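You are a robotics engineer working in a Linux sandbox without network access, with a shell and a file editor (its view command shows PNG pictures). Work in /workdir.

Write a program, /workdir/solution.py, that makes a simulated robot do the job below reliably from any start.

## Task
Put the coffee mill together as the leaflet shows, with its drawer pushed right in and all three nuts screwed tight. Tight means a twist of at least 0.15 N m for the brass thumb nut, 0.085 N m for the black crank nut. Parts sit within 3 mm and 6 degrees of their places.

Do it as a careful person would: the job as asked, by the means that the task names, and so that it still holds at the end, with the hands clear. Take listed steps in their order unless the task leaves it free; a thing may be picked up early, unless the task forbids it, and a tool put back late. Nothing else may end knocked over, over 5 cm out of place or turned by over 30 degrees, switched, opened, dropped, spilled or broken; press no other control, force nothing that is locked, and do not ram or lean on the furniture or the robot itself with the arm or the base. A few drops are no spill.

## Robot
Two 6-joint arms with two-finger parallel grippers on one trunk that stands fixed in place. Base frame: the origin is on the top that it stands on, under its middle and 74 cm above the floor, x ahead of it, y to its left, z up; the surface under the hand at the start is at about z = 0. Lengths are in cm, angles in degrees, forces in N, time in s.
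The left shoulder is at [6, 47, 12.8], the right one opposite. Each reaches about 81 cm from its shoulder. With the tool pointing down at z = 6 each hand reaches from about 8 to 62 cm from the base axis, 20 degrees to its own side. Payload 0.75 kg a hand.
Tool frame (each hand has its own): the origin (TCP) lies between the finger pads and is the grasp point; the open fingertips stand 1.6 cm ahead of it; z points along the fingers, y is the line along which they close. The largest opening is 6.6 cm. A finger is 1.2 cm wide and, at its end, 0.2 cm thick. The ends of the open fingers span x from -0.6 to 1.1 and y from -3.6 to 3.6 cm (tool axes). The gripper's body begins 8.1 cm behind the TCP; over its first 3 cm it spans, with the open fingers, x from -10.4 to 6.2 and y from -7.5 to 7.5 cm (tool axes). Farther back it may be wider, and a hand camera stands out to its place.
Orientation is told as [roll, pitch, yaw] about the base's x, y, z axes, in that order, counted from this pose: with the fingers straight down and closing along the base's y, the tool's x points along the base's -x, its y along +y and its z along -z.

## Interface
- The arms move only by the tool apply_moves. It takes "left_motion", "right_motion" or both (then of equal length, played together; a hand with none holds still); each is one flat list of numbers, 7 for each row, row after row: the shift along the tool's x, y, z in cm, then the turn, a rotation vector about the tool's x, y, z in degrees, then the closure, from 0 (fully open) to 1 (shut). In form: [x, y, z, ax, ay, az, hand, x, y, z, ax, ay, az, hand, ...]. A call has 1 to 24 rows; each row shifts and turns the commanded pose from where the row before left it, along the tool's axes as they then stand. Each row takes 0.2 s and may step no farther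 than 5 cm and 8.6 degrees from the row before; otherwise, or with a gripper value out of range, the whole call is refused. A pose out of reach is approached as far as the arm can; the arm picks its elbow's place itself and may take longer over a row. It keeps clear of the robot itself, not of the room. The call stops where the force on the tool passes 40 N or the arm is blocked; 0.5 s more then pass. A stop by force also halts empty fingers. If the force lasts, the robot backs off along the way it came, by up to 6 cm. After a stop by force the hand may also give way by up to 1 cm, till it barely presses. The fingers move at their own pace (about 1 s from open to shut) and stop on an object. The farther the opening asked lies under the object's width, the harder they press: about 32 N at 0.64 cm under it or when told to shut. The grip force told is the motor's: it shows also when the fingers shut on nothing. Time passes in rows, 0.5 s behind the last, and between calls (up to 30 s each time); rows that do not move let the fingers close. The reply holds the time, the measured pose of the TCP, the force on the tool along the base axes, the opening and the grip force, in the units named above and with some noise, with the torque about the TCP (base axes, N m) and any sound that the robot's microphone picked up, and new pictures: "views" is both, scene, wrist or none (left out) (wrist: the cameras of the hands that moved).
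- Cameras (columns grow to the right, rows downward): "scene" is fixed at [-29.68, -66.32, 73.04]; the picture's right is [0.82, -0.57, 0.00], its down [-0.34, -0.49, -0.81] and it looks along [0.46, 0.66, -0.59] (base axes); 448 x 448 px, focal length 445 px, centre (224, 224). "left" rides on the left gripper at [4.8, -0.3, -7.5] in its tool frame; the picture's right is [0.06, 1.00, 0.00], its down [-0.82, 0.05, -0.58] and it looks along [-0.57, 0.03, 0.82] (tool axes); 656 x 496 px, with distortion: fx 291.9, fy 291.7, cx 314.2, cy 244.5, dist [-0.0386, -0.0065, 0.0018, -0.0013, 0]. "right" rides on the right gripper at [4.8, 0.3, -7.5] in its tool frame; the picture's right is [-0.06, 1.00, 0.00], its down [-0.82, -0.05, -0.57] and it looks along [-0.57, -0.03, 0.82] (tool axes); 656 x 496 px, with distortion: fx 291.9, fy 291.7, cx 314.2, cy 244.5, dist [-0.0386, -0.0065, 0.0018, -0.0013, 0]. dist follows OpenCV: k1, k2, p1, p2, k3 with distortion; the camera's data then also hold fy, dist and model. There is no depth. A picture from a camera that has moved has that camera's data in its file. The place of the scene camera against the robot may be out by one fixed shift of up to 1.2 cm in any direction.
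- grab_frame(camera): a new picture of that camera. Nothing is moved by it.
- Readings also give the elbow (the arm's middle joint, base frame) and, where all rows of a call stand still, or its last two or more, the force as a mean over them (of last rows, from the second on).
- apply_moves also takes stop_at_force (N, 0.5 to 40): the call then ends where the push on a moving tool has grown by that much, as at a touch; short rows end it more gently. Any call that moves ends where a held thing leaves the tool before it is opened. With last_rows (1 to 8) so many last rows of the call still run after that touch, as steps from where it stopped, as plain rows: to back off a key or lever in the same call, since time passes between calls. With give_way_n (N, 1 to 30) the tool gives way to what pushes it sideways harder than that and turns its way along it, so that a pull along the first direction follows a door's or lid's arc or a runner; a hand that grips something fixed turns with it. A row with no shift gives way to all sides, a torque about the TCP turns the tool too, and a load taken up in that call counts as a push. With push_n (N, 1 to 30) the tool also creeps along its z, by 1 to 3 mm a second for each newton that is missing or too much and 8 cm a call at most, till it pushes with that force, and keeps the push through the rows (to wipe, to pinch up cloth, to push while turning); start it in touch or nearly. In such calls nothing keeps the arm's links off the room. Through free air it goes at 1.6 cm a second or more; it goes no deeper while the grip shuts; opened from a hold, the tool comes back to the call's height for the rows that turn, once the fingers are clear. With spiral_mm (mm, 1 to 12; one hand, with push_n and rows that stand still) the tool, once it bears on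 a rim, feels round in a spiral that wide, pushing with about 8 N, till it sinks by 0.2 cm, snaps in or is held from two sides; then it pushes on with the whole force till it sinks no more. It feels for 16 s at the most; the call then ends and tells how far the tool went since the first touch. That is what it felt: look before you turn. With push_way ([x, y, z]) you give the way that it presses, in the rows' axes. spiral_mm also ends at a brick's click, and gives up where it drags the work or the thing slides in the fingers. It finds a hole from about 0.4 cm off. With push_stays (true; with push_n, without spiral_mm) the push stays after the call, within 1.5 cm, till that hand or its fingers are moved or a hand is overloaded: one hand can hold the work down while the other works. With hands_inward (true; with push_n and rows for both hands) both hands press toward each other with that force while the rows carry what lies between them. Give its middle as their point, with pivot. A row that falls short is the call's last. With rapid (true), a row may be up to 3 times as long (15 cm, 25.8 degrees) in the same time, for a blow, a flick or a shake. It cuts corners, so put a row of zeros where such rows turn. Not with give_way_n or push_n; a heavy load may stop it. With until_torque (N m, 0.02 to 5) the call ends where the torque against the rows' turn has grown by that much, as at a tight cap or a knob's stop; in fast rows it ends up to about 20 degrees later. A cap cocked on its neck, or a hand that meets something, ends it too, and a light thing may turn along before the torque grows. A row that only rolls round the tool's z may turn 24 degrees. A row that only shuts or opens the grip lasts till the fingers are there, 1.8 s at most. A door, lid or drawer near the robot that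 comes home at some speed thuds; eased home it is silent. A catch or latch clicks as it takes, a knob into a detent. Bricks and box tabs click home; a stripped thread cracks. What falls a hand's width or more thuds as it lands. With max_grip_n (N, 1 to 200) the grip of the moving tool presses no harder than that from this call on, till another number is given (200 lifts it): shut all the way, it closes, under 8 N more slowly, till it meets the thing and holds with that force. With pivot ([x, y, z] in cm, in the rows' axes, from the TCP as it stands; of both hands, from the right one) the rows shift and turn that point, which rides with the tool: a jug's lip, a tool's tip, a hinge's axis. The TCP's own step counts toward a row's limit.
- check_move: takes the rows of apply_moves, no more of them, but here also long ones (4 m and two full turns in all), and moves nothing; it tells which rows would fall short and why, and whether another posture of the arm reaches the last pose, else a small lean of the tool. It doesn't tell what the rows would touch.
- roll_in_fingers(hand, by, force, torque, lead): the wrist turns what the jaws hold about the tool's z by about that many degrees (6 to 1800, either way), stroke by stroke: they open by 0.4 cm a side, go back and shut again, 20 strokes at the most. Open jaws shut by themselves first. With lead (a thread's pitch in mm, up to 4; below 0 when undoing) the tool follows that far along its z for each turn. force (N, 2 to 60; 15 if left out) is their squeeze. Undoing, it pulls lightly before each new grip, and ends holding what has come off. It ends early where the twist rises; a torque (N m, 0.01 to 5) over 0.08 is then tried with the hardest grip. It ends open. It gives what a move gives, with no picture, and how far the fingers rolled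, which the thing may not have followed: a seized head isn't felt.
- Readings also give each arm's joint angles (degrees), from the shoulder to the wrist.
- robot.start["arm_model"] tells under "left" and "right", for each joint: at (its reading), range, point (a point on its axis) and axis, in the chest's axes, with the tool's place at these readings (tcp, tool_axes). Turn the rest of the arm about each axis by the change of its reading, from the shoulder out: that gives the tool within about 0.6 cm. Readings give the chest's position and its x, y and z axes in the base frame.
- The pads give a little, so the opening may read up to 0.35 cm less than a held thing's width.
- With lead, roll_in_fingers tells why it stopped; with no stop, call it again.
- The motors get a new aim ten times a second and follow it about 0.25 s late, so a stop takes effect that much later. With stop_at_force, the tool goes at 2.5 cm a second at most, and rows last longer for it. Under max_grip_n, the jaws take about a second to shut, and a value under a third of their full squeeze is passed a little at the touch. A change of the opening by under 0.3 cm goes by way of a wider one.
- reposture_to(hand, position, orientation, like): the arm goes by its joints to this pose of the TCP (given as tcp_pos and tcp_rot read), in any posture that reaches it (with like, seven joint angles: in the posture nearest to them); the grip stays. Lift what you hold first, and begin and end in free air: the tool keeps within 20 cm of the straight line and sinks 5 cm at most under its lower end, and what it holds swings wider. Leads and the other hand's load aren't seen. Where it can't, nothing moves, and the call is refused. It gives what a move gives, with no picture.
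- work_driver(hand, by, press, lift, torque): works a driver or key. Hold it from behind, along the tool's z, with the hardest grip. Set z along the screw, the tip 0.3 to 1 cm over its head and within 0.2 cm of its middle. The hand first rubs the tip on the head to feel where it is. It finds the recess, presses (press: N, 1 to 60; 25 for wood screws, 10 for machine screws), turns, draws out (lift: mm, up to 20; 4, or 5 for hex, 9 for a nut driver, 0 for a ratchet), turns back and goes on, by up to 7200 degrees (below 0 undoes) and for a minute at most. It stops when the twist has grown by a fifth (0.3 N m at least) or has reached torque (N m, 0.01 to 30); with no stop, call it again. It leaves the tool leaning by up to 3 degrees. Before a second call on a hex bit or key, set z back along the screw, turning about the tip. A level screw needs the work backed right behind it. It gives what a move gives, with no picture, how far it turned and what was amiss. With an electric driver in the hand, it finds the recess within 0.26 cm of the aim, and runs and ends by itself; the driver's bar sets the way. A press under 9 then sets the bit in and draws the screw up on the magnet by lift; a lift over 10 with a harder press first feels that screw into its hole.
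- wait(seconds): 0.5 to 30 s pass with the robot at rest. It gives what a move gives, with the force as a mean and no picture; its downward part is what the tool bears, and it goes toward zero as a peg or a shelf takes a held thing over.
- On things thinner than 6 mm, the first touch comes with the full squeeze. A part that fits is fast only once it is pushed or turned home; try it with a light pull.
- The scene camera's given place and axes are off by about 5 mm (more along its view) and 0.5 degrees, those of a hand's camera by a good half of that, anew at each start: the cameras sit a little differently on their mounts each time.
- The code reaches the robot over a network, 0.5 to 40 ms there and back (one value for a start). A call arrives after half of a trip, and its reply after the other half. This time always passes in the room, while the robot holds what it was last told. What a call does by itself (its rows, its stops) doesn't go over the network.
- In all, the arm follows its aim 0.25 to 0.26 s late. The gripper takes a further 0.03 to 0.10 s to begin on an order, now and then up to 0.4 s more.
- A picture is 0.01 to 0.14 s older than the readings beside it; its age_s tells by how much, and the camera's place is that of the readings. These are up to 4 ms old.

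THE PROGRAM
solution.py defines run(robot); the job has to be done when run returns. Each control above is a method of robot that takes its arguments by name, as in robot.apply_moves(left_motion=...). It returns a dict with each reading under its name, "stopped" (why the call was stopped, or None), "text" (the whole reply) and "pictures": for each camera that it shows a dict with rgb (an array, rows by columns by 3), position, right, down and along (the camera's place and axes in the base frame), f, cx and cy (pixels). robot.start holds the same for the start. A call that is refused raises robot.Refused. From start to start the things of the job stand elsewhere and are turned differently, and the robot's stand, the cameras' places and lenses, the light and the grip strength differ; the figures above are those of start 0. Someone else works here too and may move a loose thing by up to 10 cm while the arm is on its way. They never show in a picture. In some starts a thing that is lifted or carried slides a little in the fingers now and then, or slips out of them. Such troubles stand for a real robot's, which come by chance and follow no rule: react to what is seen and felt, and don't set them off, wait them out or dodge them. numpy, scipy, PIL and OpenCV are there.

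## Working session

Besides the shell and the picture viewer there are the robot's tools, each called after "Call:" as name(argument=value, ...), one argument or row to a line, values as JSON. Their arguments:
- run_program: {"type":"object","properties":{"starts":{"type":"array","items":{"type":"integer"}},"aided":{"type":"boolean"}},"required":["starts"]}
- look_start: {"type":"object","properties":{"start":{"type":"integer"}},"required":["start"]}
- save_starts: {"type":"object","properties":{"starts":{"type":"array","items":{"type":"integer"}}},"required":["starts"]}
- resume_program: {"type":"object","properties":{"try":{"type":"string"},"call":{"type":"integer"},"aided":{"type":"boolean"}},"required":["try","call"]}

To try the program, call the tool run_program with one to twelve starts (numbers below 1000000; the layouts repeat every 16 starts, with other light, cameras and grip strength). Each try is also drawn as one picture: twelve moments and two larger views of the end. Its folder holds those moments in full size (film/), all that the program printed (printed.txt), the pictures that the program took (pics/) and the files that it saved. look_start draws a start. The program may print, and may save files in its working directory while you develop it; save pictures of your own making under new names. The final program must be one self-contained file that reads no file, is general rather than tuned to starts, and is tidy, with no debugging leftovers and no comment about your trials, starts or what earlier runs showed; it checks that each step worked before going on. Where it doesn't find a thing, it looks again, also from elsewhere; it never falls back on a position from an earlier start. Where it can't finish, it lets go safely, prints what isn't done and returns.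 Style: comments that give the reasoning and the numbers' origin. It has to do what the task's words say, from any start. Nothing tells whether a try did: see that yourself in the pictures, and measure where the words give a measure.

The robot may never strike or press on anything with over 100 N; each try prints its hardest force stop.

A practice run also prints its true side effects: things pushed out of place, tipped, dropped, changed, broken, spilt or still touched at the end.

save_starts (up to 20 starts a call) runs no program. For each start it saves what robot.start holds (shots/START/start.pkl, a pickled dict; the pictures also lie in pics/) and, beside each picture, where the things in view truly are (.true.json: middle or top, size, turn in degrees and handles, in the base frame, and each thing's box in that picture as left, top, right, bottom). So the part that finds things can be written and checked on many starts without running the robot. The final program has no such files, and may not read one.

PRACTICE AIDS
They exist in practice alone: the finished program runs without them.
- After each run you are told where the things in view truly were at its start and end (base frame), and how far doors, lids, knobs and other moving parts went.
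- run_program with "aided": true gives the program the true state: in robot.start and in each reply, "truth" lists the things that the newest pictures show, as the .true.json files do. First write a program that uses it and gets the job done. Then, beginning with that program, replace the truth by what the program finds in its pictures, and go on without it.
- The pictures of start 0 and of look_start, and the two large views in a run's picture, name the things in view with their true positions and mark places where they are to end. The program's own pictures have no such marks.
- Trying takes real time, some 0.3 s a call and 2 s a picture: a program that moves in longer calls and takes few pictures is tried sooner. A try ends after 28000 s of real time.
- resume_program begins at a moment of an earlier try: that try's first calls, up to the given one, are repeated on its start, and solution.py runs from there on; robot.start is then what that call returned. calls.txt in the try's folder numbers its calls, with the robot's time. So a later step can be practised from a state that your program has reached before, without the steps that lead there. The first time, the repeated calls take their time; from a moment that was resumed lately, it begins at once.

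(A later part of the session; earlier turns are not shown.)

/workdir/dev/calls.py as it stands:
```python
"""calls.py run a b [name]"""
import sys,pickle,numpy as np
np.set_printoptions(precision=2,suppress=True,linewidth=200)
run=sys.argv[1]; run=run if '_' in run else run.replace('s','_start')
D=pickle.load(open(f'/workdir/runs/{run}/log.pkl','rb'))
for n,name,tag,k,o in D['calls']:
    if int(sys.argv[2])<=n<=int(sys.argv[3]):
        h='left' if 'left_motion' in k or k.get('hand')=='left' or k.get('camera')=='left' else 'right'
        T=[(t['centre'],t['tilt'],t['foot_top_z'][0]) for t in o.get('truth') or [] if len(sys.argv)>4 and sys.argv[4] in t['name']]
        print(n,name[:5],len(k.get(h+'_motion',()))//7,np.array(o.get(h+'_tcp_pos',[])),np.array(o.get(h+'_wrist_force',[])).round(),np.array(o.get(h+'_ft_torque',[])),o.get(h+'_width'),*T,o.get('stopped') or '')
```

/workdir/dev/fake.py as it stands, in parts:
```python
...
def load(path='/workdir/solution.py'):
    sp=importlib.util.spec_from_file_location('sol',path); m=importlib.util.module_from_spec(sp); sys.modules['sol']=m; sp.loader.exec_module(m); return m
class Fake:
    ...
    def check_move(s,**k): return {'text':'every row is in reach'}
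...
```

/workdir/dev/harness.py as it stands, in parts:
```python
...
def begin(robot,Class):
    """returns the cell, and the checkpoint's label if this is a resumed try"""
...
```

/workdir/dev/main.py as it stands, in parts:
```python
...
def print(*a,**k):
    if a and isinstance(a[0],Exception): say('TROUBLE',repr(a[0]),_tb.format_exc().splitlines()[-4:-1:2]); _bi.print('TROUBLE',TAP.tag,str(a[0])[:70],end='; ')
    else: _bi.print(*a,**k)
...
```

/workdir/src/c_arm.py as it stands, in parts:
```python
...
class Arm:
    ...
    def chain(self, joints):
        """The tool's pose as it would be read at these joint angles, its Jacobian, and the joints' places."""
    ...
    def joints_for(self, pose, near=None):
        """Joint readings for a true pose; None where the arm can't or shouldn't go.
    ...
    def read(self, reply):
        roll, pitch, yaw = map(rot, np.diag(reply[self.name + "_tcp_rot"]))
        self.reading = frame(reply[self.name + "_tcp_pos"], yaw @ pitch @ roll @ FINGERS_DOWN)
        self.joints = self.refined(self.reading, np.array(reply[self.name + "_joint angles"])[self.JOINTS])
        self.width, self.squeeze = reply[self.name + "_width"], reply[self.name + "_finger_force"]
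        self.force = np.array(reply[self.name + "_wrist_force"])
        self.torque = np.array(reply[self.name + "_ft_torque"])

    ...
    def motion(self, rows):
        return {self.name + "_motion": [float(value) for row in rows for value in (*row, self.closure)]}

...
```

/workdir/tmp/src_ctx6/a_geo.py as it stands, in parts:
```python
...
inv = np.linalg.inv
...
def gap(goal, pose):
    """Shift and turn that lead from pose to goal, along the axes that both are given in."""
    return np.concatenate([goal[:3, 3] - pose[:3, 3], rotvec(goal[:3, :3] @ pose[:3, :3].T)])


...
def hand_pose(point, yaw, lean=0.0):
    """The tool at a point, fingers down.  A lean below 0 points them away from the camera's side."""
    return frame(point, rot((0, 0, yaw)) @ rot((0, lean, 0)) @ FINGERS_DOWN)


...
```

```bash
cd /workdir; cat src/g_hand.py; cat dev/mk.sh dev/harness.py dev/main.py dev/tr.sh
```

```text
# ---------------------------------------------------------------------------------- taking and placing

LEANS = (0, -12, 12, -24, 24, -35, 35)  # of the hand, in the order in which they are tried


class Handling(Cell):
    """Picks parts off the table and brings them somewhere."""

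    def ease(self, arm, pose, width, cloud, above=3.5):
        """How well a pose suits an arm that comes from above: its room, less a little for a wound-up wrist."""
        joints = arm.joints_for(pose)
        if joints is None or arm.joints_for(raised(pose, above)) is None:
            return None
        room = arm.clearance(pose, cloud, min(width, OPEN), enough=1.5)
        return room - abs(joints[5]) / 150 if room > 0.25 else None

    def chooser(self, thing, goals, height):
        """A function of arm and hold: (ease, goal) for the goal that is easiest to come down to, or None."""
        cloud = self.cloud(but=[thing])

        def choose(arm, hold):
            eases = [(self.ease(arm, raised(goal @ hold, 1.5), thing.grip.width + 1, cloud, max(height, 3.5)), goal)
                     for goal in goals]
            return max((entry for entry in eases if entry[0] is not None), key=lambda entry: entry[0], default=None)

        return choose

    def grasps(self, thing, choose, leans):
        """Yields (arm, hold) that suit both the thing's place and a goal: upright first, the nearer arm first."""
        cloud = self.cloud(but=[thing])
        for arm in sorted(self.arms, key=lambda arm: norm(arm.hinges[0] - thing.pose[:3, 3])):
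            for lean in leans:
                holds = [thing.hold(yaw, lean) for yaw in thing.grip.yaws]
                eases = [self.ease(arm, thing.pose @ hold, thing.grip.width + 1.6, cloud) for hold in holds]
                ranked = []
                for ease, k in sorted(((ease, k) for k, ease in enumerate(eases) if ease is not None), reverse=True)[:5]:
                    there = choose(arm, holds[k]) if choose else (0,)
                    if there:
                        ranked.append((ease + there[0], k))
                yield from ((arm, holds[k]) for _, k in sorted(ranked, reverse=True))

    def spot(self, arm, thing):
        """Looks at a thing from where the hand is.  Returns how far it is from where it was thought to be."""
        view, before = arm.look(), thing.pose
        sought = self.block if thing is self.spindle else thing  # polished steel shows less well than its block
        search = Search([view], self.known(but=[thing, sought]))
        fit = search.judge(sought, sought.pose)
        if not fit or fit.score < 0.6:  # colours are unsure in the hand's shadow: at the known place, edges do
            fit = search.find(sought) or (fit if fit and fit.worth > 0.4 else None)
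        if not fit:
            thing.pose = sought.pose = None
            thing.last_seen = before[:2, 3]
            return np.inf
        sought.pose = fit.pose
        if thing is self.spindle:
            thing.pose = locate(SPINDLE, raised(fit.pose, 0.7), [view], [(BLOCK, fit.pose)], (5, 3, 2, 1, 0.8)).pose
        if thing is self.collar:  # its notches repeat every 30 degrees, the hole in it every 60
            thing.pose = max((locate(COLLAR, fit.pose @ flat(0, 0, yaw), [view], [], (3, 2, 1, 0.8)) for yaw in (-10, 0, 10)),
                             key=lambda fit: fit.score).pose
        return norm((thing.pose - before)[:2, 3])

    def seek(self, thing):
        """Looks for a thing that is not where it was: round that place first, then all over the table."""
        sought = self.block if thing is self.spindle else thing
        near = sorted(self.arms, key=lambda arm: norm(arm.hinges[0, :2] - thing.last_seen))
        target = (*thing.last_seen, 0)
        heading = bearing(near[0].hinges[0], thing.last_seen)
        self.rest(near[1])
        views = []
        for look in (lambda: [self.view_from(near[0], target, 29, heading + turn, above=16) for turn in (-45, 45)],
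                     lambda: self.tour(near[0], self.SIDE_STOPS), lambda: self.tour(near[1], self.SIDE_STOPS),
                     lambda: self.tour(near[0], self.SIDE_STOPS, 40), lambda: self.tour(near[1], self.SIDE_STOPS, 40)):
            views = views[-8:] + [view for view in look() if view]
            if views:
                self.identify(Search(views, self.known(but=[thing, sought])), [sought])
            if thing.pose is not None:
                return
        raise Trouble(f"the {thing.name} is nowhere to be seen")

    def reach_for(self, thing, choose, leans):
        """Brings an open hand over the thing.  Returns (arm, hold), or None if no grasp suits."""
        cloud = self.cloud()
        for arm, hold in self.grasps(thing, choose, leans):
            self.rest(self.other(arm))
            hover = raised(thing.pose @ hold, thing.shape.bounds[1, 2] - thing.grip.point[2] + 2)
            if thing is self.spindle:  # open fingers pass down along its shaft
                hover = raised(thing.pose @ hold, 3.5)
            arm.closure = 0.0
            path = arm.route(hover, cloud)
            if path:
                arm.travel(hover, cloud, path)
                return arm, hold
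        return None

    def take(self, thing, choose=None, leans=LEANS):
        """Picks a thing up so that a goal can be chosen for it.  Returns the arm that holds it."""
        for _ in range(6):
            if thing.pose is None:
                self.seek(thing)
            reached = self.reach_for(thing, choose, leans)
            if not reached and choose:  # it lies awkwardly: take it anyhow and stand it somewhere handier
                self.put_down(self.take(thing))
                reached = self.reach_for(thing, choose, leans)
            if not reached:
                break
            arm, hold = reached
            height = (arm.tool - thing.pose @ hold)[2, 3]
            if self.spot(arm, thing) > 1:
                continue
            goal = thing.aim(hold, arm.tool)
            arm.slide(raised(goal, height))
            arm.closure = max(0.0, 1 - (thing.grip.width + 1.8) / OPEN)
            if arm.glide(goal, 1.1, 1.5) and self.spot(arm, thing) < 0.6 and arm.glide(thing.aim(hold, arm.tool), 0):
                if self.seize(arm, thing, thing.pose):
                    thing.pose = None
                    arm.slide(raised(arm.tool, 2.5), pace=0.3)
                    self.check_load(arm, arm.look())
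                    return arm
                arm.grip(arm.width + 1.4)
            arm.slide(raised(arm.tool, height), pace=0.4)
        raise Trouble(f"the {thing.name} could not be picked up")

    def seize(self, arm, thing, pose):
        """Shuts the fingers on a thing that stands at a pose.  False if what they hold is not as wide as it."""
        arm.grip(0)
        if abs(arm.width - thing.grip.width) > 0.5:
            return False
        arm.held, arm.grasp = thing, inv(arm.tool) @ pose
        arm.grasp[1, 3] -= apply(arm.grasp, thing.grip.point)[1]  # the jaws draw it to their middle
        return True

    def put_down(self, arm):
        """Stands the held part on a free spot in the middle of the arm's side of the table."""
        thing, cloud = arm.held, self.cloud()
        spots = np.array([(x, y * arm.side, 2) for x in range(8, 34, 2) for y in range(12, 38, 2)])
        merit = np.minimum(cloud.query(spots)[0], 8) - 0.1 * norm(spots - (19, 22 * arm.side, 2), axis=1)
        middle = flat(*-thing.shape.bounds.mean(0)[:2])
        places = [[flat(x, y, yaw) @ middle for yaw in range(0, 360, 30)] for x, y, _ in spots[np.argsort(-merit)[:12]]]
        places = [[goal for goal in goals if distance_to(cloud, thing.shape.bounds[None], goal, 2) > 1.5] for goals in places]
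        if thing is self.spindle:  # it only stands in its block
            places = [thing.alike(raised(self.block.pose, 0.7))]
        for goals in places:
            best = self.chooser(thing, goals, 3)(arm, inv(arm.grasp))
            path = best and arm.route(raised(best[1] @ inv(arm.grasp), 3), cloud)
            if path:
                arm.travel(None, cloud, path)
                self.check_load(arm, arm.look())
                arm.glide(best[1] @ inv(arm.grasp), 0.3, 0.6)
                arm.press(2, 0.3)
                thing.pose = best[1]
                self.let_go(arm, thing.shape.bounds[1, 2] - thing.grip.point[2] + 1.5)
                return
        raise Trouble(f"there is no room to put the {thing.name} down")

    def check_hold(self, arm):
        """Raises Trouble if the held part has slipped out: the fingers then shut farther than its width."""
        thing = arm.held
        if arm.width < thing.grip.width - 0.6:
            arm.held, thing.last_seen = None, arm.tool[:2, 3]
            raise Trouble(f"the {thing.name} has left the fingers")

    def check_load(self, arm, view):
        """Finds how the held part lies in the fingers now."""
        self.check_hold(arm)
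        thing = arm.held
        middle = frame((thing.grip.ahead, 0, FINGERTIP - 0.4))
        hiding = in_camera(view, [(CASE, self.case.pose)]) if thing is self.drawer else ()

        def grasp(x):
            return middle @ twist(x) @ inv(middle) @ arm.grasp

        def fitted(sigma, blurs, starts):
            return best_fit(lambda: [Outline(view, thing.shape, lambda x: inv(arm.mount) @ grasp(x), hiding)],
                            starts, sigma, blurs, 0.75)

        fit = fitted([0.1, 0.05, 0.05, 0.5, 1, 2], (3, 2, 1.5, 1, 0.8), [np.zeros(6)])
        if fit.score < 0.7:  # it can slide along the pads and turn about the line between them
            slips = [np.array([x, 0, z, 0, tip, 0]) for x, z, tip in
                     ((0, 0, 0), (0, 0.3, 0), (0.3, 0, 0), (-0.3, 0, 0), (0, 0, 10), (0, 0, -10))]
            wide = fitted([0.4, 0.05, 0.4, 1, 12, 6], (9, 6, 4, 2, 1, 0.8), slips)
            fit = wide if wide.score > fit.score + 0.08 else fit
        if fit.score < 0.5:  # it may have gone only just now, before the fingers could follow
            arm.grip(0)
            self.check_hold(arm)
        arm.grasp = grasp(fit.x)
        return fit

    def let_go(self, arm, rise, play=1.4):
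        """Opens the fingers by some play and lifts them off the part."""
        arm.grip(arm.width + play)
        arm.held = None
        arm.slide(raised(arm.tool, rise), pace=0.4)
#!/bin/sh
# usage: mk.sh 'json config' [checkpoint] [experiment file]
cd /workdir; cat src/[a-z]_*.py dev/harness.py dev/main.py $3 > solution.py; echo "$1" > tmp/dev.json; [ -n "$2" ] && echo /workdir/runs/$2 > tmp/resume.txt; python -c "import runpy; runpy.run_path(\"solution.py\")" && echo built


# ---- development harness (never part of the final program)
import pickle as _pk, json as _js, os as _os, time as _tm, builtins as _bi, traceback as _tb
np.set_printoptions(precision=2,suppress=True,linewidth=220)
class Tap:
    def __init__(s,robot,start,n=0):
        s.robot,s.start,s.n,s.Refused=robot,start,n,robot.Refused; s.calls=[]; s.views=[]; s.tag=''; s.truth={}; s.t=0; s.note(robot.start)
    def note(s,o):
        s.last=o; s.t=o.get('t',s.t)
        for t in o.get('truth') or []: s.truth[t['name']]=t
    def __getattr__(s,name):
        f=getattr(s.robot,name)
        def call(**k):
            if s.t>getattr(s,'cap',1e9): raise RuntimeError('time cap')
            o=f(**k); s.n+=1; s.note(o); s.calls.append((s.n,name,s.tag,k,{a:b for a,b in o.items() if a not in('pictures',)}))
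            if o.get('stopped'): say('STOP',o['stopped'][:150])
            return o
        return call
TAP=None
def say(*a):
    with open('trace.txt','a') as f: _bi.print('[%d %.0f]'%(TAP.n,TAP.t),*[('%.3f'%x if isinstance(x,float) else x) for x in a],file=f)
_look=Arm.look
def _rec(a):
    v=_look(a); p=dict(TAP.last['pictures'][a.name]); p['rgb']=cv2.imencode('.png',p['rgb'])[1]; v.n=TAP.n
    TAP.views.append(dict(n=TAP.n,name=a.name,pic=p,tag=TAP.tag,joints=v.joints,width=a.width,truth=TAP.last.get('truth'),errors=a.errors,mount=a.mount,pose=v.pose,held=a.held and a.held.name,grasp=a.grasp)); return v
Arm.look=_rec
def _plain(v,things):
    if isinstance(v,Thing): return ('@thing',things.index(v))
    if isinstance(v,dict): return ('@dict',[(_plain(k,things),_plain(x,things)) for k,x in v.items()])
    if isinstance(v,list): return ('@list',[_plain(x,things) for x in v])
    if v is None or isinstance(v,(int,float,str,np.ndarray,np.generic,tuple)): return v
    raise TypeError
def _unplain(v,things):
    if isinstance(v,tuple) and v and isinstance(v[0],str):
        if v[0]=='@thing': return things[v[1]]
        if v[0]=='@dict': return {_unplain(k,things):_unplain(x,things) for k,x in v[1]}
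        if v[0]=='@list': return [_unplain(x,things) for x in v[1]]
    return v
def _objects(c): things=[c.case,c.leaflet,*c.loose]; return things,[c,*c.arms,*things]
def checkpoint(c,label):
    things,objs=_objects(c); state=[]
    for o in objs:
        d={}
        for k,v in vars(o).items():
            if k in('reply','level','period','colour','robot','arms') or (o in things and k not in('pose','home')): continue
            try: d[k]=_plain(v,things)
            except (TypeError,ValueError): pass
        state.append(d)
    _pk.dump(dict(start=TAP.start,state=state,n=TAP.n,label=label),open('ck_%d.pkl'%TAP.n,'wb')); say('CHECKPOINT',label)
def begin(robot,Class):
    """returns the cell, and the checkpoint's label if this is a resumed try"""
    global TAP
    ck=None
    if robot.start.get('t',0)>0 or 'arm_model' not in robot.start: ck=_pk.load(open(open('/workdir/tmp/resume.txt').read().strip(),'rb'))
    TAP=Tap(robot,ck['start'] if ck else robot.start,ck['n'] if ck else 0); c=Class(TAP)
    if ck:
        things,objs=_objects(c)
        for o,d in zip(objs,ck['state']): vars(o).update({k:_unplain(v,things) for k,v in d.items()})
        if 'left_tcp_pos' in robot.start:
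            for a in c.arms: a.read(robot.start)
    return c,ck and ck['label']
def finish(): _pk.dump(dict(log=TAP.views,calls=TAP.calls,start=TAP.start,fits=getattr(TAP,'fits',[])),open('log.pkl','wb'))
_fit=Fit.__init__
def _fit2(s,outlines,x,sigma,blurs):
    _fit(s,outlines,x,sigma,blurs)
    if TAP and getattr(outlines[0].view,'n',0) and TAP.tag!='survey':
        TAP.fits.append([(o.view.n,NAMES.get(id(o.shape),'?'),s.score,(o.at+o.across*o.shift(s.x)[:,None]).astype(np.float16),o.hits(s.x),s.x) for o in outlines])
Fit.__init__=_fit2
NAMES={id(v):k for k,v in list(globals().items()) if isinstance(v,Shape)}
def _show(r):
    if isinstance(r,Fit): return 'fit %.2f/%d%s %s'%(r.score,r.count,' w%.2f'%r.worth if hasattr(r,'worth') else '',r.x[:6])
    if isinstance(r,np.ndarray) and r.shape==(4,4): return '(%.2f %.2f %.2f y%.1f t%.1f)'%(*r[:3,3],yaw_of(r if r[2,2]>0 else r@frame(turn=FINGERS_DOWN)),min(tilt_of(r),180-tilt_of(r)))
    if isinstance(r,(Arm,Thing)): return r.name
    if isinstance(r,(tuple,list)): return ' '.join(_show(x) for x in r[:6])
    if isinstance(r,float): return '%.2f'%r
    return '' if isinstance(r,(View,cKDTree)) else str(r)[:60]
def watch(C,name,extra=None,args=True):
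    if not hasattr(C,name): return
    f=getattr(C,name)
    def g(s,*a,**k):
        r=f(s,*a,**k); say(name,_show(a) if args else '','->',_show(r),*(extra(s,r,*a,**k) if extra else ())); return r
    setattr(C,name,g)
def _true(name):
    t=[t for t in TAP.last.get('truth') or TAP.truth.values() if name.split()[-1] in t['name'] and name.split()[0] in t['name'] and (name!='hopper' or 'iron' in t['name']) and (name!='crank' or 'steel' in t['name']) and (name!='spindle' or 'steel' in t['name'])]
    if name=='thumb nut': t=sorted(t,key=lambda x:min(norm(np.array(x['centre'])-a.tool[:3,3]) for a in TAP.cell.arms))[:1]
    return ['TRUE %s y%d t%d z%s'%(x['centre'][:2],x['yaw'],x['tilt'],x['foot_top_z'][0]) for x in t]
watch(Search,'judge',lambda s,r,t,g:() if TAP.tag=='survey' else ()) if 0 else None
watch(Handling,'spot',lambda s,r,a,t:(_show(t.pose),'%.2f'%TAP.fits[-1][0][2] if TAP.fits else '',*_true(t.name)))
watch(Handling,'reach_for',args=False)
watch(Handling,'seek',lambda s,r,t:(_show(t.pose),*_true(t.name)))
watch(Handling,'check_load',lambda s,r,a,v:('w%.2f'%a.width,'grasp',a.grasp[:3,3],*_true(a.held.name)),args=False)
def _txt(r): return [l.replace('the commanded pose is now the measured one','') for l in r['text'].splitlines() if not l.startswith(('left','right','chest','t:'))]
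watch(Arm,'glide',lambda a,r,g,*x,**k:(x[:2],gap(a.tool,g),'F',a.force.round(),*(_true(a.held.name) if a.held else ())),args=False)
watch(Arm,'press',lambda a,r,*x,**k:(k,_show(a.tool),'F',a.force.round(),*(_true(a.held.name) if a.held else ()),_txt(a.reply)),args=False)
watch(Assembly,'sight',lambda s,r,a,**k:('%.2f'%TAP.fits[-1][0][2],*_true('case')),args=False)
watch(Assembly,'line_up',args=False)
watch(Assembly,'inspect',lambda s,r,v,c,p,*x:(p.name,_show(r.pose),*_true(p.name)),args=False)
watch(Assembly,'room_for_drawer',lambda s,r,a:(_show(s.case.pose),))
watch(Assembly,'move_case',lambda s,r,g:(_show(s.case.pose),*_true('case')))
watch(Assembly,'drawer_gap',lambda s,r,a:(*_true('drawer'),*_true('case')))
watch(Assembly,'put_down')
watch(Assembly,'check_seat')
watch(Assembly,'find_case',lambda s,r:(_show(s.case.pose),*_true('case')))
_run=run
def print(*a,**k):
    if a and isinstance(a[0],Exception): say('TROUBLE',repr(a[0]),_tb.format_exc().splitlines()[-4:-1:2]); _bi.print('TROUBLE',TAP.tag,str(a[0])[:70],end='; ')
    else: _bi.print(*a,**k)
def run(robot):
    global Assembly
    cfg=_js.load(open('/workdir/tmp/dev.json')); Class=Assembly; c,label=begin(robot,Assembly); TAP.fits=[]; TAP.cell=c; t0=_tm.process_time()
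    cfg.update(cfg.get(_os.getcwd().split('start')[-1],{})); TAP.cap=cfg.get('cap',1e9)
    steps=c.steps(); names=[n for n,_ in steps]
    steps=[(n,f) for n,f in steps[names.index(label)+1 if label else 0:names.index(cfg.get('until',names[-1]))+1] if not any(n.startswith(s) for s in cfg.get('skip',()))]
    def tagged(name,f):
        def g():
            TAP.tag=name; f(); say('DONE',name,'cpu %.0f'%(_tm.process_time()-t0)); checkpoint(c,name)
        return g
    c.steps=lambda:[(n,tagged(n,f)) for n,f in steps]
    Assembly=lambda robot:c
    try: _run(robot); _bi.print('t %.0f'%TAP.t)
    except Exception as e:
        say(_tb.format_exc()); _bi.print('FAILED',TAP.tag,repr(e)[:150])
    finally: Assembly=Class; finish()
#!/bin/sh
# tr.sh run from to [pattern]
r=$(echo $1 | sed 's/s/_start/'); awk -v a=$2 -v b=$3 '/^\[[0-9]+ /{n=substr($1,2)+0} n>=a&&n<=b' /workdir/runs/$r/trace.txt | grep -v '^  \|Traceback\|CHECKP' | grep -E "${4:-.}" | sed 's/  */ /g; s/\[ /[/g; s/the left tool went since the first touch/went/; s/the right tool went since the first touch/went/; s/stopped in row [0-9]* (.* hand): //; s/it sank and bears again, or is held from two sides/SANK/' | cut -c1-${W:-190}
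```

```bash
cd /workdir; grep -n "DONE\|TROUBLE" runs/022_start5/trace.txt | cut -c1-200; echo; grep -n "DONE\|TROUBLE" runs/022_start10/trace.txt | cut -c1-200
```

```text
1:[59 65] DONE survey cpu 28
28:[137 162] DONE drawer cpu 34
39:[165 184] DONE drawer right in cpu 35
47:[185 206] DONE case back in its place cpu 37
78:[246 268] DONE spindle cpu 41
109:[306 329] DONE ring burr cpu 46
133:[350 374] DONE hopper cpu 50
145:[377 402] TROUBLE Refused('row 1 steps farther than a row can; nothing moved') ['           ~~~~~~~~~~~~^^', '    raise Refused(got["refused"])']
146:[382 404] TROUBLE Refused('row 1 steps farther than a row can; nothing moved') ['           ~~~~~~~~~~~~^^', '    raise Refused(got["refused"])']
147:[387 405] TROUBLE Refused('row 1 steps farther than a row can; nothing moved') ['           ~~~~~~~~~~~~^^', '    raise Refused(got["refused"])']
148:[392 406] TROUBLE Refused('row 1 steps farther than a row can; nothing moved') ['           ~~~~~~~~~~~~^^', '    raise Refused(got["refused"])']
149:[397 408] TROUBLE Refused('row 1 steps farther than a row can; nothing moved') ['           ~~~~~~~~~~~~^^', '    raise Refused(got["refused"])']
150:[402 409] TROUBLE Refused('row 1 steps farther than a row can; nothing moved') ['           ~~~~~~~~~~~~^^', '    raise Refused(got["refused"])']
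151:[403 409] TROUBLE Refused('row 1 steps farther than a row can; nothing moved') ['           ~~~~~~~~~~~~^^', '    raise Refused(got["refused"])']
152:[405 411] TROUBLE Refused('row 1 steps farther than a row can; nothing moved') ['           ~~~~~~~~~~~~^^', '    raise Refused(got["refused"])']
153:[407 412] TROUBLE Refused('row 1 steps farther than a row can; nothing moved') ['           ~~~~~~~~~~~~^^', '    raise Refused(got["refused"])']
154:[409 413] TROUBLE Refused('row 1 steps farther than a row can; nothing moved') ['           ~~~~~~~~~~~~^^', '    raise Refused(got["refused"])']
155:[411 414] TROUBLE Refused('row 1 steps farther than a row can; nothing moved') ['           ~~~~~~~~~~~~^^', '    raise Refused(got["refused"])']
156:[413 415] TROUBLE Refused('row 1 steps farther than a row can; nothing moved') ['           ~~~~~~~~~~~~^^', '    raise Refused(got["refused"])']

1:[60 62] DONE survey cpu 27
30:[136 154] DONE drawer cpu 33
41:[161 174] DONE drawer right in cpu 34
49:[182 196] DONE case back in its place cpu 35
77:[228 245] DONE spindle cpu 40
102:[280 297] DONE ring burr cpu 44
133:[341 357] DONE hopper cpu 49
153:[506 421] TROUBLE Trouble('the thumb nut could not be picked up') ['                                                                        ~~~~~~~~~^^^^^^^^^^^^^^^^^^^^^', '    raise Trouble(f"th
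172:[562 474] TROUBLE Trouble('the thumb nut could not be picked up') ['                                                                        ~~~~~~~~~^^^^^^^^^^^^^^^^^^^^^', '    raise Trouble(f"th
191:[619 529] TROUBLE Trouble('the thumb nut could not be picked up') ['                                                                        ~~~~~~~~~^^^^^^^^^^^^^^^^^^^^^', '    raise Trouble(f"th
210:[669 581] TROUBLE Trouble('the thumb nut could not be picked up') ['                                                                        ~~~~~~~~~^^^^^^^^^^^^^^^^^^^^^', '    raise Trouble(f"th
229:[722 635] TROUBLE Trouble('the thumb nut could not be picked up') ['                                                                        ~~~~~~~~~^^^^^^^^^^^^^^^^^^^^^', '    raise Trouble(f"th
248:[774 689] TROUBLE Trouble('the thumb nut could not be picked up') ['                                                                        ~~~~~~~~~^^^^^^^^^^^^^^^^^^^^^', '    raise Trouble(f"th
```

```bash
cd /workdir; W=230 dev/tr.sh 022s5 351 382; python dev/calls.py 022s5 365 379 right | cut -c1-330; echo; W=230 dev/tr.sh 022s10 342 506
```

```text
[355 386] reach_for -> right (0.00 0.00 2.68 y60.0 t0.0)
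[356 386] spot right thumb nut -> 0.07 (0.80 -8.86 0.08 y1.8 t0.0) 0.83 TRUE [1.1, -8.9] y-82 t0 z0.0
[360 390] glide -> True (1.1, 1.5) [0.05 -0.02 1.07 0.02 -0.14 -0.01] F [-2. 1. 4.]
[361 390] spot right thumb nut -> 0.06 (0.76 -8.90 0.12 y0.5 t0.0) 0.82 TRUE [1.1, -8.9] y-82 t0 z0.0
[366 395] glide -> True (0,) [-0.03 -0.07 0.01 -0.02 -0. -0.24] F [1. -8. 2.]
[369 398] check_load -> fit 0.79/158 [-0.07 -0.02 0.02 0.4 -0.23 0.17] w1.99 grasp [-0.07 -0.03 2.72] TRUE [1.1, -8.9] y-83 t1 z2.4
[375 401] check_load -> fit 0.79/159 [0.01 0. -0.04 -0.05 -0.01 -0.05] w1.99 grasp [-0.06 -0.03 2.68] TRUE [2.5, -5.7] y-73 t1 z15.4
[375 401] sight -> (18.14 0.59 0.12 y2.0 t0.8) 0.79 TRUE [18.4, 0.0] y-90 t0 z0.0
[377 402] check_load -> fit 0.78/159 [0.01 0. -0.01 -0.07 -0.03 -0.06] w1.99 grasp [-0.05 -0.03 2.67] TRUE [2.5, -5.7] y-73 t1 z15.4
[377 402] sight -> (18.15 0.60 0.12 y2.0 t0.9) 0.79 TRUE [18.4, 0.0] y-90 t0 z0.0
[377 402] TROUBLE Refused('row 1 steps farther than a row can; nothing moved') [' ~~~~~~~~~~~~^^', ' raise Refused(got["refused"])']
[382 404] TROUBLE Refused('row 1 steps farther than a row can; nothing moved') [' ~~~~~~~~~~~~^^', ' raise Refused(got["refused"])']
365 apply 2 [ 1.2  -8.95  2.73] [0. 1. 5.] [-0.29  0.02 -0.09] 3.89 
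366 apply 2 [ 1.11 -8.94  2.64] [ 1. -8.  2.] [-0.23 -0.11  0.06] 3.89 
367 apply 1 [ 1.   -8.78  2.64] [ 2. -8.  1.] [ 0.11 -0.1   0.06] 1.99 
368 apply 4 [ 1.1  -8.89  5.04] [-0.  2. -8.] [ 0.26  0.13 -0.02] 1.99 
369 grab_ 0 [] [] [] None 
370 check 24 [] [] [] None 
371 check 24 [] [] [] None 
372 check 24 [] [] [] None 
373 check 24 [] [] [] None 
374 apply 20 [ 2.51 -5.64 17.99] [  1. -10.  -3.] [ 0.25  0.   -0.03] 1.99 
375 grab_ 0 [] [] [] None 
376 apply 9 [ 2.51 -5.63 18.  ] [ 1. -9. -3.] [ 0.24 -0.02 -0.01] 1.99 
377 grab_ 0 [] [] [] None 
378 apply 1 [ 2.51 -5.62 18.01] [ 1. -8. -3.] [ 0.21 -0.03 -0.03] 1.99 
379 check 24 [] [] [] None 

[458 383] reach_for -> right (0.00 0.00 2.68 y75.0 t0.0)
[459 383] spot right thumb nut -> 0.15 (1.67 -7.17 0.15 y1.2 t0.0) 0.80 TRUE [1.9, -7.5] y-65 t0 z0.0
[462 386] glide -> False (1.1, 1.5) [0. -0.03 3.57 0.5 -0.11 0.17] F [1. 2. 5.]
[467 390] reach_for -> right (-0.09 -0.32 2.65 y75.0 t12.0)
[468 390] spot right thumb nut -> 0.02 (1.68 -7.19 0.21 y1.9 t0.0) 0.86 TRUE [1.9, -7.5] y-65 t0 z0.0
[471 393] glide -> False (1.1, 1.5) [0.1 0.16 3.12 -0.14 -0.02 0.09] F [1. -1. 4.]
[474 397] reach_for -> right (0.00 0.00 2.68 y75.0 t0.0)
[475 397] spot right thumb nut -> 0.01 (1.69 -7.20 0.27 y0.6 t0.0) 0.80 TRUE [1.9, -7.5] y-65 t0 z0.0
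[478 399] glide -> False (1.1, 1.5) [-0.09 0.14 3.25 0.76 0.08 -0.03] F [-2. 5. 3.]
[483 404] reach_for -> right (-0.09 -0.32 2.65 y75.0 t12.0)
[484 404] spot right thumb nut -> 0.00 (1.69 -7.19 0.26 y1.4 t0.0) 0.87 TRUE [1.9, -7.5] y-65 t0 z0.0
[487 407] glide -> False (1.1, 1.5) [0.07 0.23 3.12 0.02 -0.04 -0.4 ] F [0. 0. 4.]
[492 411] reach_for -> right (-0.09 -0.32 2.65 y75.0 t12.0)
[493 411] spot right thumb nut -> 0.05 (1.69 -7.25 0.28 y3.6 t0.0) 0.86 TRUE [1.9, -7.5] y-65 t0 z0.0
[497 415] glide -> False (1.1, 1.5) [0.03 -0.02 1.85 0.02 -0.05 -0.12] F [-0. 1. 4.]
[501 418] reach_for -> right (0.00 0.00 2.68 y75.0 t0.0)
[502 418] spot right thumb nut -> 0.08 (1.65 -7.18 0.31 y3.9 t0.0) 0.82 TRUE [1.9, -7.5] y-65 t0 z0.0
[505 420] glide -> False (1.1, 1.5) [0.05 -0.21 1.93 -0.5 -0.09 0.15] F [-1. 6. 1.]
[506 421] TROUBLE Trouble('the thumb nut could not be picked up') [' ~~~~~~~~~^^^^^^^^^^^^^^^^^^^^^', ' raise Trouble(f"the {thing.name} could not be picked up")']
```

```bash
cd /workdir; cat dev/calls.py; cat dev/lg.py; cat dev/show.py
```

```text
"""calls.py run a b [name]"""
import sys,pickle,numpy as np
np.set_printoptions(precision=2,suppress=True,linewidth=200)
run=sys.argv[1]; run=run if '_' in run else run.replace('s','_start')
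D=pickle.load(open(f'/workdir/runs/{run}/log.pkl','rb'))
for n,name,tag,k,o in D['calls']:
    if int(sys.argv[2])<=n<=int(sys.argv[3]):
        h='left' if 'left_motion' in k or k.get('hand')=='left' or k.get('camera')=='left' else 'right'
        T=[(t['centre'],t['tilt'],t['foot_top_z'][0]) for t in o.get('truth') or [] if len(sys.argv)>4 and sys.argv[4] in t['name']]
        print(n,name[:5],len(k.get(h+'_motion',()))//7,np.array(o.get(h+'_tcp_pos',[])),np.array(o.get(h+'_wrist_force',[])).round(),np.array(o.get(h+'_ft_torque',[])),o.get(h+'_width'),*T,o.get('stopped') or '')
import sys,os; sys.path.insert(0,'/workdir/dev')
from dbg import *
import fake
os.system('cd /workdir; cat src/[a-z]_*.py > tmp/sol_%d.py'%os.getpid()); S=fake.load('/workdir/tmp/sol_%d.py'%os.getpid()); os.remove('/workdir/tmp/sol_%d.py'%os.getpid())
globals().update({k:v for k,v in vars(S).items() if k[0]!='_'})
class R: pass
class Log:
    def __init__(s,run):
        D=s.D=pickle.load(open(f'/workdir/runs/{run}/log.pkl','rb')); r=R(); r.start=D['start']; s.arms={n:Arm(r,n) for n in('left','right')}; s.calls=D.get('calls'); s.log=D['log']
    def view(s,d):
        if isinstance(d,int): d=[e for e in s.log if e['n']==d][0]
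        p=dict(d['pic']); a=s.arms[d['name']]
        if p['rgb'].ndim<3: p['rgb']=cv2.imdecode(p['rgb'],1)
        a.joints,a.width,a.errors=d['joints'],d['width'],d['errors']; a.mount=d.get('mount',a.mount); a.robot=R(); a.robot.grab_frame=lambda camera:{'pictures':{camera:p}}
        v=a.look(); v.tag,v.n,v.truth,v.d=d['tag'],d.get('n'),d['truth'],d; return v
    def views(s,tag=None): return [s.view(d) for d in s.log if tag is None or d['tag']==tag]
SH={'spindle block':BLOCK,'spindle':SPINDLE,'drawer':DRAWER,'ring burr':BURR,'iron hopper':HOPPER,'bush':BUSH,'cover':COVER,'collar':COLLAR,'steel crank':CRANK,'thumb nut':THUMB_NUT,'crank nut':CRANK_NUT,'leaflet':LEAFLET,'case':CASE}
def true_pose(t):
    k=[k for k in SH if k in t['name']][0]; x,y,z=t['centre']; yaw=t['yaw']
    if k=='drawer': return k,flat(x,y,yaw+90)@flat(-4,0)
    if k=='steel crank': return k,flat(x,y,yaw)@flat(-1.1,0)
    if k=='leaflet': return k,flat(x,y,yaw+90)@flat(-9.65,0)
    return k,flat(x,y,yaw+90*(k=='case'),.7*(k=='spindle'))
def crop(v,shape,pose,size=400,pad=16,gamma=.65,tag=None):
    u=v.pixels(apply(inv(v.pose)@pose,shape.corners)); lo,hi=np.clip(u.min(0)-pad,0,[655,495]).astype(int),np.clip(u.max(0)+pad,0,[656,496]).astype(int)
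    if (hi-lo).min()<5: return np.zeros((9,9,3),np.uint8)
    return pic(v.rgb[lo[1]:hi[1],lo[0]:hi[0]],size/(hi-lo).max(),gamma,tag)
def target(v):
    key={'hopper':'iron hopper','crank':'steel crank'}.get(v.tag,v.tag)
    P=[p for p in map(true_pose,v.truth) if p[0]==key]
    return min(P,key=lambda p:norm((p[1]-v.pose)[:3,3])) if P else (None,None)

import glob
def layout(n):
    T={}
    for f in glob.glob(f'/workdir/shots/{n}/**/*.true.json',recursive=True):
        d=json.load(open(f)); d=d if isinstance(d,list) else next(v for v in d.values() if isinstance(v,list))
        for t in d: T[t['name']+(str(t['centre']) if 'thumb' in t['name'] else '')]=t
    return [true_pose(t) for t in T.values()]
"""show.py run n [n...] [-z] [-a]: logged views with the last fit of each shape"""
import sys; sys.path.insert(0,'/workdir/dev')
from dbg import *
def show(run,ns,zoom=False,sc=1,dot=True,D=None):
    D=D or pickle.load(open(f'/workdir/runs/{run}/log.pkl','rb')); out=[]
    for n in ns:
        d=D['log'][n] if n<0 else [e for e in D['log'] if e['n']==n][0]; n=d['n']; rgb=cv2.imdecode(d['pic']['rgb'],1)
        best={}
        for f in D['fits']:
            for o in f:
                if o[0]==n and (o[1] not in best or o[2]>=best[o[1]][2]-.02): best[o[1]]=o
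        lo,hi=np.array([0,0]),np.array([656,496]); s=sc
        if zoom:
            pts=np.concatenate([o[3].astype(float) for k,o in best.items() if zoom is True or k in zoom] or [np.array([[200,100],[450,300.]])])
            lo,hi=np.maximum(pts.min(0)-25,0),np.minimum(pts.max(0)+25,[656,496]); s=min(5,600*sc/(hi-lo).max())
        im=pic(rgb,s,.7)
        if dot:
          for o in best.values():
            dots(im,o[3][o[4]].astype(float),(0,255,255),s); dots(im,o[3][~o[4]].astype(float),(255,0,255),s)
        im=im[int(lo[1]*s):int(hi[1]*s),int(lo[0]*s):int(hi[0]*s)].copy()
        cv2.putText(im,'%s %d '%(run[-7:],n)+' '.join('%s %.2f'%(k[:5],o[2]) for k,o in best.items()),(3,14),0,.45,(255,255,255),1); out.append(im)
    return out
if __name__=='__main__':
    ims=[]; zoom=False; sc=1; dot=True; cols=2
    for a in sys.argv[1:]:
        if a=='-z': zoom=True
        elif a.startswith('-z'): zoom=a[2:].split(',')
        elif a.startswith('-s'): sc=float(a[2:])
        elif a.startswith('-c'): cols=int(a[2:])
        elif a=='-n': dot=False
        else:
            run,ns=a.split(':'); run=run if '_' in run else run.replace('s','_start'); ims+=show(run,[int(x) for x in ns.split(',')],zoom,sc,dot)
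    montage(ims,min(cols,len(ims)))
```

```bash
cd /workdir; cat > dev/txt.py <<'E'
"""txt.py run a b: reply texts"""
import sys,pickle,numpy as np
np.set_printoptions(precision=1,suppress=True,linewidth=200)
run=sys.argv[1]; run=run if '_' in run else run.replace('s','_start')
D=pickle.load(open(f'/workdir/runs/{run}/log.pkl','rb'))
for n,name,tag,k,o in D['calls']:
    if int(sys.argv[2])<=n<=int(sys.argv[3]):
        h='left' if 'left_motion' in k or k.get('hand')=='left' or k.get('camera')=='left' else 'right'
        print(n,name[:5],h,np.array(o.get(h+'_tcp_pos',[])),np.array(o.get(h+'_tcp_rot',[])),np.array(o.get(h+'_joint angles',[])),np.array(o.get(h+'_elbow',[])),[l[:260] for l in o['text'].splitlines() if not l.startswith(('left','right','chest','t:'))][:3])
E
python dev/txt.py 022s5 368 377; python dev/txt.py 022s10 452 462; python dev/txt.py 022s10 494 497
```

```text
368 apply right [ 1.1 -8.9  5. ] [-0.5  0.3 60.4] [ 97.4  13.8   0.  107.4  -0.2  59.4  37.1] [  4.3 -34.1  40.6] []
369 grab_ right [] [] [] [] ['taken']
370 check right [] [] [] [] []
371 check right [] [] [] [] []
372 check right [] [] [] [] ['every row is in reach']
373 check right [] [] [] [] ['every row is in reach']
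374 apply right [ 2.5 -5.6 18. ] [-0.2  0.4 70.2] [94.8 11.5  0.  84.3  0.  84.7 24.6] [  4.7 -35.1  41. ] []
375 grab_ right [] [] [] [] ['taken']
376 apply right [ 2.5 -5.6 18. ] [-0.2  0.4 70.2] [94.8 11.5  0.  84.3  0.  84.7 24.6] [  4.7 -35.1  41. ] []
377 grab_ right [] [] [] [] ['taken']
452 check right [] [] [] [] []
453 check right [] [] [] [] []
454 check right [] [] [] [] []
455 check right [] [] [] [] []
456 check right [] [] [] [] ['every row is in reach']
457 apply right [ 22.4 -22.4  18.8] [-4.1 -2.3 52.6] [ 59.4 -12.5   0.  111.5  -4.5  79.3   7.5] [  5.6 -47.8  43.4] []
458 apply right [ 1.7 -6.4  6.7] [-3.2 -2.9 74.5] [ 98.   15.2   0.  101.8  -4.6  61.7  25.7] [  4.1 -33.5  40.4] []
459 grab_ right [] [] [] [] ['taken']
460 apply right [ 1.5 -6.2  6.7] [-2.5 -3.8 74.5] [ 98.2  14.8   0.  102.3  -4.4  60.5  25.8] [  4.3 -33.7  40.5] []
461 apply right [ 1.4 -6.2  6.5] [-2.2 -4.3 74.5] [ 98.2  14.8   0.  102.7  -4.3  59.6  25.8] [  4.3 -33.7  40.5] []
462 apply right [ 1.4 -6.2  6.5] [-2.2 -4.2 74.5] [ 98.2  14.8   0.  102.7  -4.3  59.6  25.8] [  4.3 -33.7  40.5] []
494 apply right [ 1.  -6.5  6.8] [ -1.  -15.3  77.5] [100.3   8.5   0.  112.6  -9.5  45.5  28.7] [  3.9 -36.9  41.3] []
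495 apply right [ 1.  -6.5  5.5] [ -1.2 -15.5  77.5] [100.5   9.8   0.  113.8 -10.5  43.1  30. ] [  4.2 -36.4  41.5] []
496 apply right [ 1.  -6.5  5.5] [ -1.2 -15.5  77.5] [100.5   9.8   0.  113.8 -10.5  43.1  30. ] [  4.2 -36.4  41.5] []
497 apply right [ 1.  -6.5  5.1] [ -1.2 -15.5  77.5] [100.5  10.2   0.  114.  -10.6  42.4  30.2] [  3.9 -36.   41.3] []
```

```bash
cd /workdir; python - <<'E'
import pickle,numpy as np,collections
for run,ns in (('022_start5',(370,371,372,373,374,376)),('022_start10',(452,453,455,461,462))):
    D=pickle.load(open(f'runs/{run}/log.pkl','rb'))
    for n,name,tag,k,o in D['calls']:
        if n in ns: print(run,n,name,repr(o['text'][:700]) if name=='check_move' else [l for l in o['text'].splitlines() if not l.startswith(('left_','right_','chest'))], [x for x in o if x not in ('text',)] if n in(370,) else '')
E
```

```text
022_start5 370 check_move "right hand would fall short: row 8, 9, 10, 11, 12 (row 8: the arm would meet the robot's body; short by 0.9 cm and 3.0 degrees; another posture of the arm reaches the last pose)" ['stopped', 'right hand would fall short', 'truth']
022_start5 371 check_move "right hand would fall short: row 7, 8, 9, 10, 11 (row 7: the arm would meet the robot's body; short by 1.4 cm and 3.0 degrees; another posture of the arm reaches the last pose)" 
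022_start5 372 check_move 'every row is in reach' 
022_start5 373 check_move 'every row is in reach' 
022_start5 374 apply_moves ['t: 401.3', "right hand out of reach, approached as far as the arm can: row 10 (row 10: the arm would meet the robot's body; short by 1.2 cm and 3.0 degrees)", "right joints allow a turn about the tool's z of: [150.0, -50.0]"] 
022_start5 376 apply_moves ['t: 402.4', "right hand out of reach, approached as far as the arm can: row 1 (row 1: the arm would meet the robot's body; short by 2.3 cm and 7.0 degrees)", "right joints allow a turn about the tool's z of: [150.0, -50.0]"] 
022_start10 452 check_move "right hand would fall short: row 24 (row 24: the arm would meet the robot's body; short by 0.4 cm and 0.0 degrees; no clear posture reaches the last pose from here; it does with the tool turned by [4.0, 14.0, 1.0] degrees about the base axes)" 
022_start10 453 check_move "right hand would fall short: row 24 (row 24: the arm would meet the robot's body; short by 0.4 cm and 0.0 degrees; no clear posture reaches the last pose from here; it does with the tool turned by [4.0, 14.0, 1.0] degrees about the base axes)" 
022_start10 455 check_move "right hand would fall short: row 24 (row 24: the arm would meet the robot's body; short by 0.5 cm and 0.0 degrees; no clear posture reaches the last pose from here; it does with the tool turned by [4.0, 14.0, 1.0] degrees about the base axes)" 
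022_start10 461 apply_moves ['t: 384.8', "right hand out of reach, approached as far as the arm can: row 1 (row 1: the arm would meet the robot's body; short by 1.2 cm and 1.0 degrees)", "right joints allow a turn about the tool's z of: [0.0, -10.0]"] 
022_start10 462 apply_moves ['t: 385.5', "right hand out of reach, approached as far as the arm can: row 1 (row 1: the arm would meet the robot's body; short by 0.9 cm and 0.0 degrees)", "right joints allow a turn about the tool's z of: [0.0, -10.0]"] 
```

```bash
cd /workdir; cat > dev/e_probe.py <<'E'

def run(robot):
    import re
    c,label=begin(robot,Assembly); a=c.right; out=[]
    here=a.reading
    for z in (3,8,14,20,28):
      for yaw in (-90,-45,0,45,90,135,180):
        for lean in (0,-24,24):
          for az in (-90,-45,0):
            d=np.array([np.cos(np.radians(az)),np.sin(np.radians(az)),0])
            poses=[hand_pose(d*r+[0,0,z],yaw,lean) for r in np.linspace(20,0,21)]
            j=a.joints_for(poses[0])
            if j is None: continue
            poses=[here]+[a.chain(q)[0] for q in np.linspace(a.joints,j,4)[1:]]+poses[1:]
            rows=[gap(inv(p)@q,np.eye(4)) for p,q in zip(poses,poses[1:])]
            try: t=robot.check_move(**a.motion(rows))['text']
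            except robot.Refused as e: t='REF '+str(e)
            out.append((z,yaw,lean,az,t,poses))
    _pk.dump(out,open('probe.pkl','wb'))
E
dev/mk.sh '{}' '' dev/e_probe.py
```

```text
built
```

Call:
run_program(
  starts=[10],
  aided=true,
)

```text
start 10: the program ran to its end; ended at 8 s after 285 calls; force stops 0; side effects: none; picture: runs/023_start10/film.png
truly, at the start (base frame, cm): small grounds drawer middle [9.8, 18.4, 2.4], turned -101.0 degrees; steel burr spindle middle [0.0, 31.0, 6.6], turned -92.0 degrees; grey ring burr middle [8.6, 28.4, 1.1], turned -94.0 degrees; green iron hopper middle [24.8, 21.9, 2.0], turned -98.0 degrees; white bearing bush middle [25.3, -27.2, 1.0], turned -113.0 degrees; brass hopper cover middle [36.3, -2.5, 0.6], turned -111.0 degrees; black notched collar middle [25.1, -15.7, 0.5], turned -101.0 degrees; balanced steel crank middle [14.0, -18.2, 1.6], turned -95.0 degrees; brass thumb nut middle [1.9, -7.5, 1.3], turned -65.0 degrees; brass thumb nut middle [0.9, -16.3, 1.3], turned -61.0 degrees; black crank nut middle [9.8, -31.6, 1.0], turned -85.0 degrees; cherry mill case middle [18.5, 2.0, 5.9], turned -90.0 degrees; leaflet middle [40.8, -31.3, 13.3], turned -93.0 degrees
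truly, at the end (base frame, cm): small grounds drawer middle [9.8, 18.4, 2.4], turned -101.0 degrees; steel burr spindle middle [0.0, 31.0, 6.6], turned -92.0 degrees; grey ring burr middle [8.6, 28.4, 1.1], turned -94.0 degrees; green iron hopper middle [24.8, 21.9, 2.0], turned -98.0 degrees; white bearing bush middle [25.3, -27.2, 1.0], turned -113.0 degrees; brass hopper cover middle [36.3, -2.5, 0.6], turned -111.0 degrees; black notched collar middle [25.1, -15.7, 0.5], turned -101.0 degrees; balanced steel crank middle [14.0, -18.2, 1.6], turned -95.0 degrees; brass thumb nut middle [1.9, -7.5, 1.3], turned -65.0 degrees; brass thumb nut middle [0.9, -16.3, 1.3], turned -61.0 degrees; black crank nut middle [9.8, -31.6, 1.0], turned -85.0 degrees; cherry mill case middle [18.5, 2.0, 5.9], turned -90.0 degrees; leaflet middle [40.8, -31.3, 13.3], turned -93.0 degrees
```

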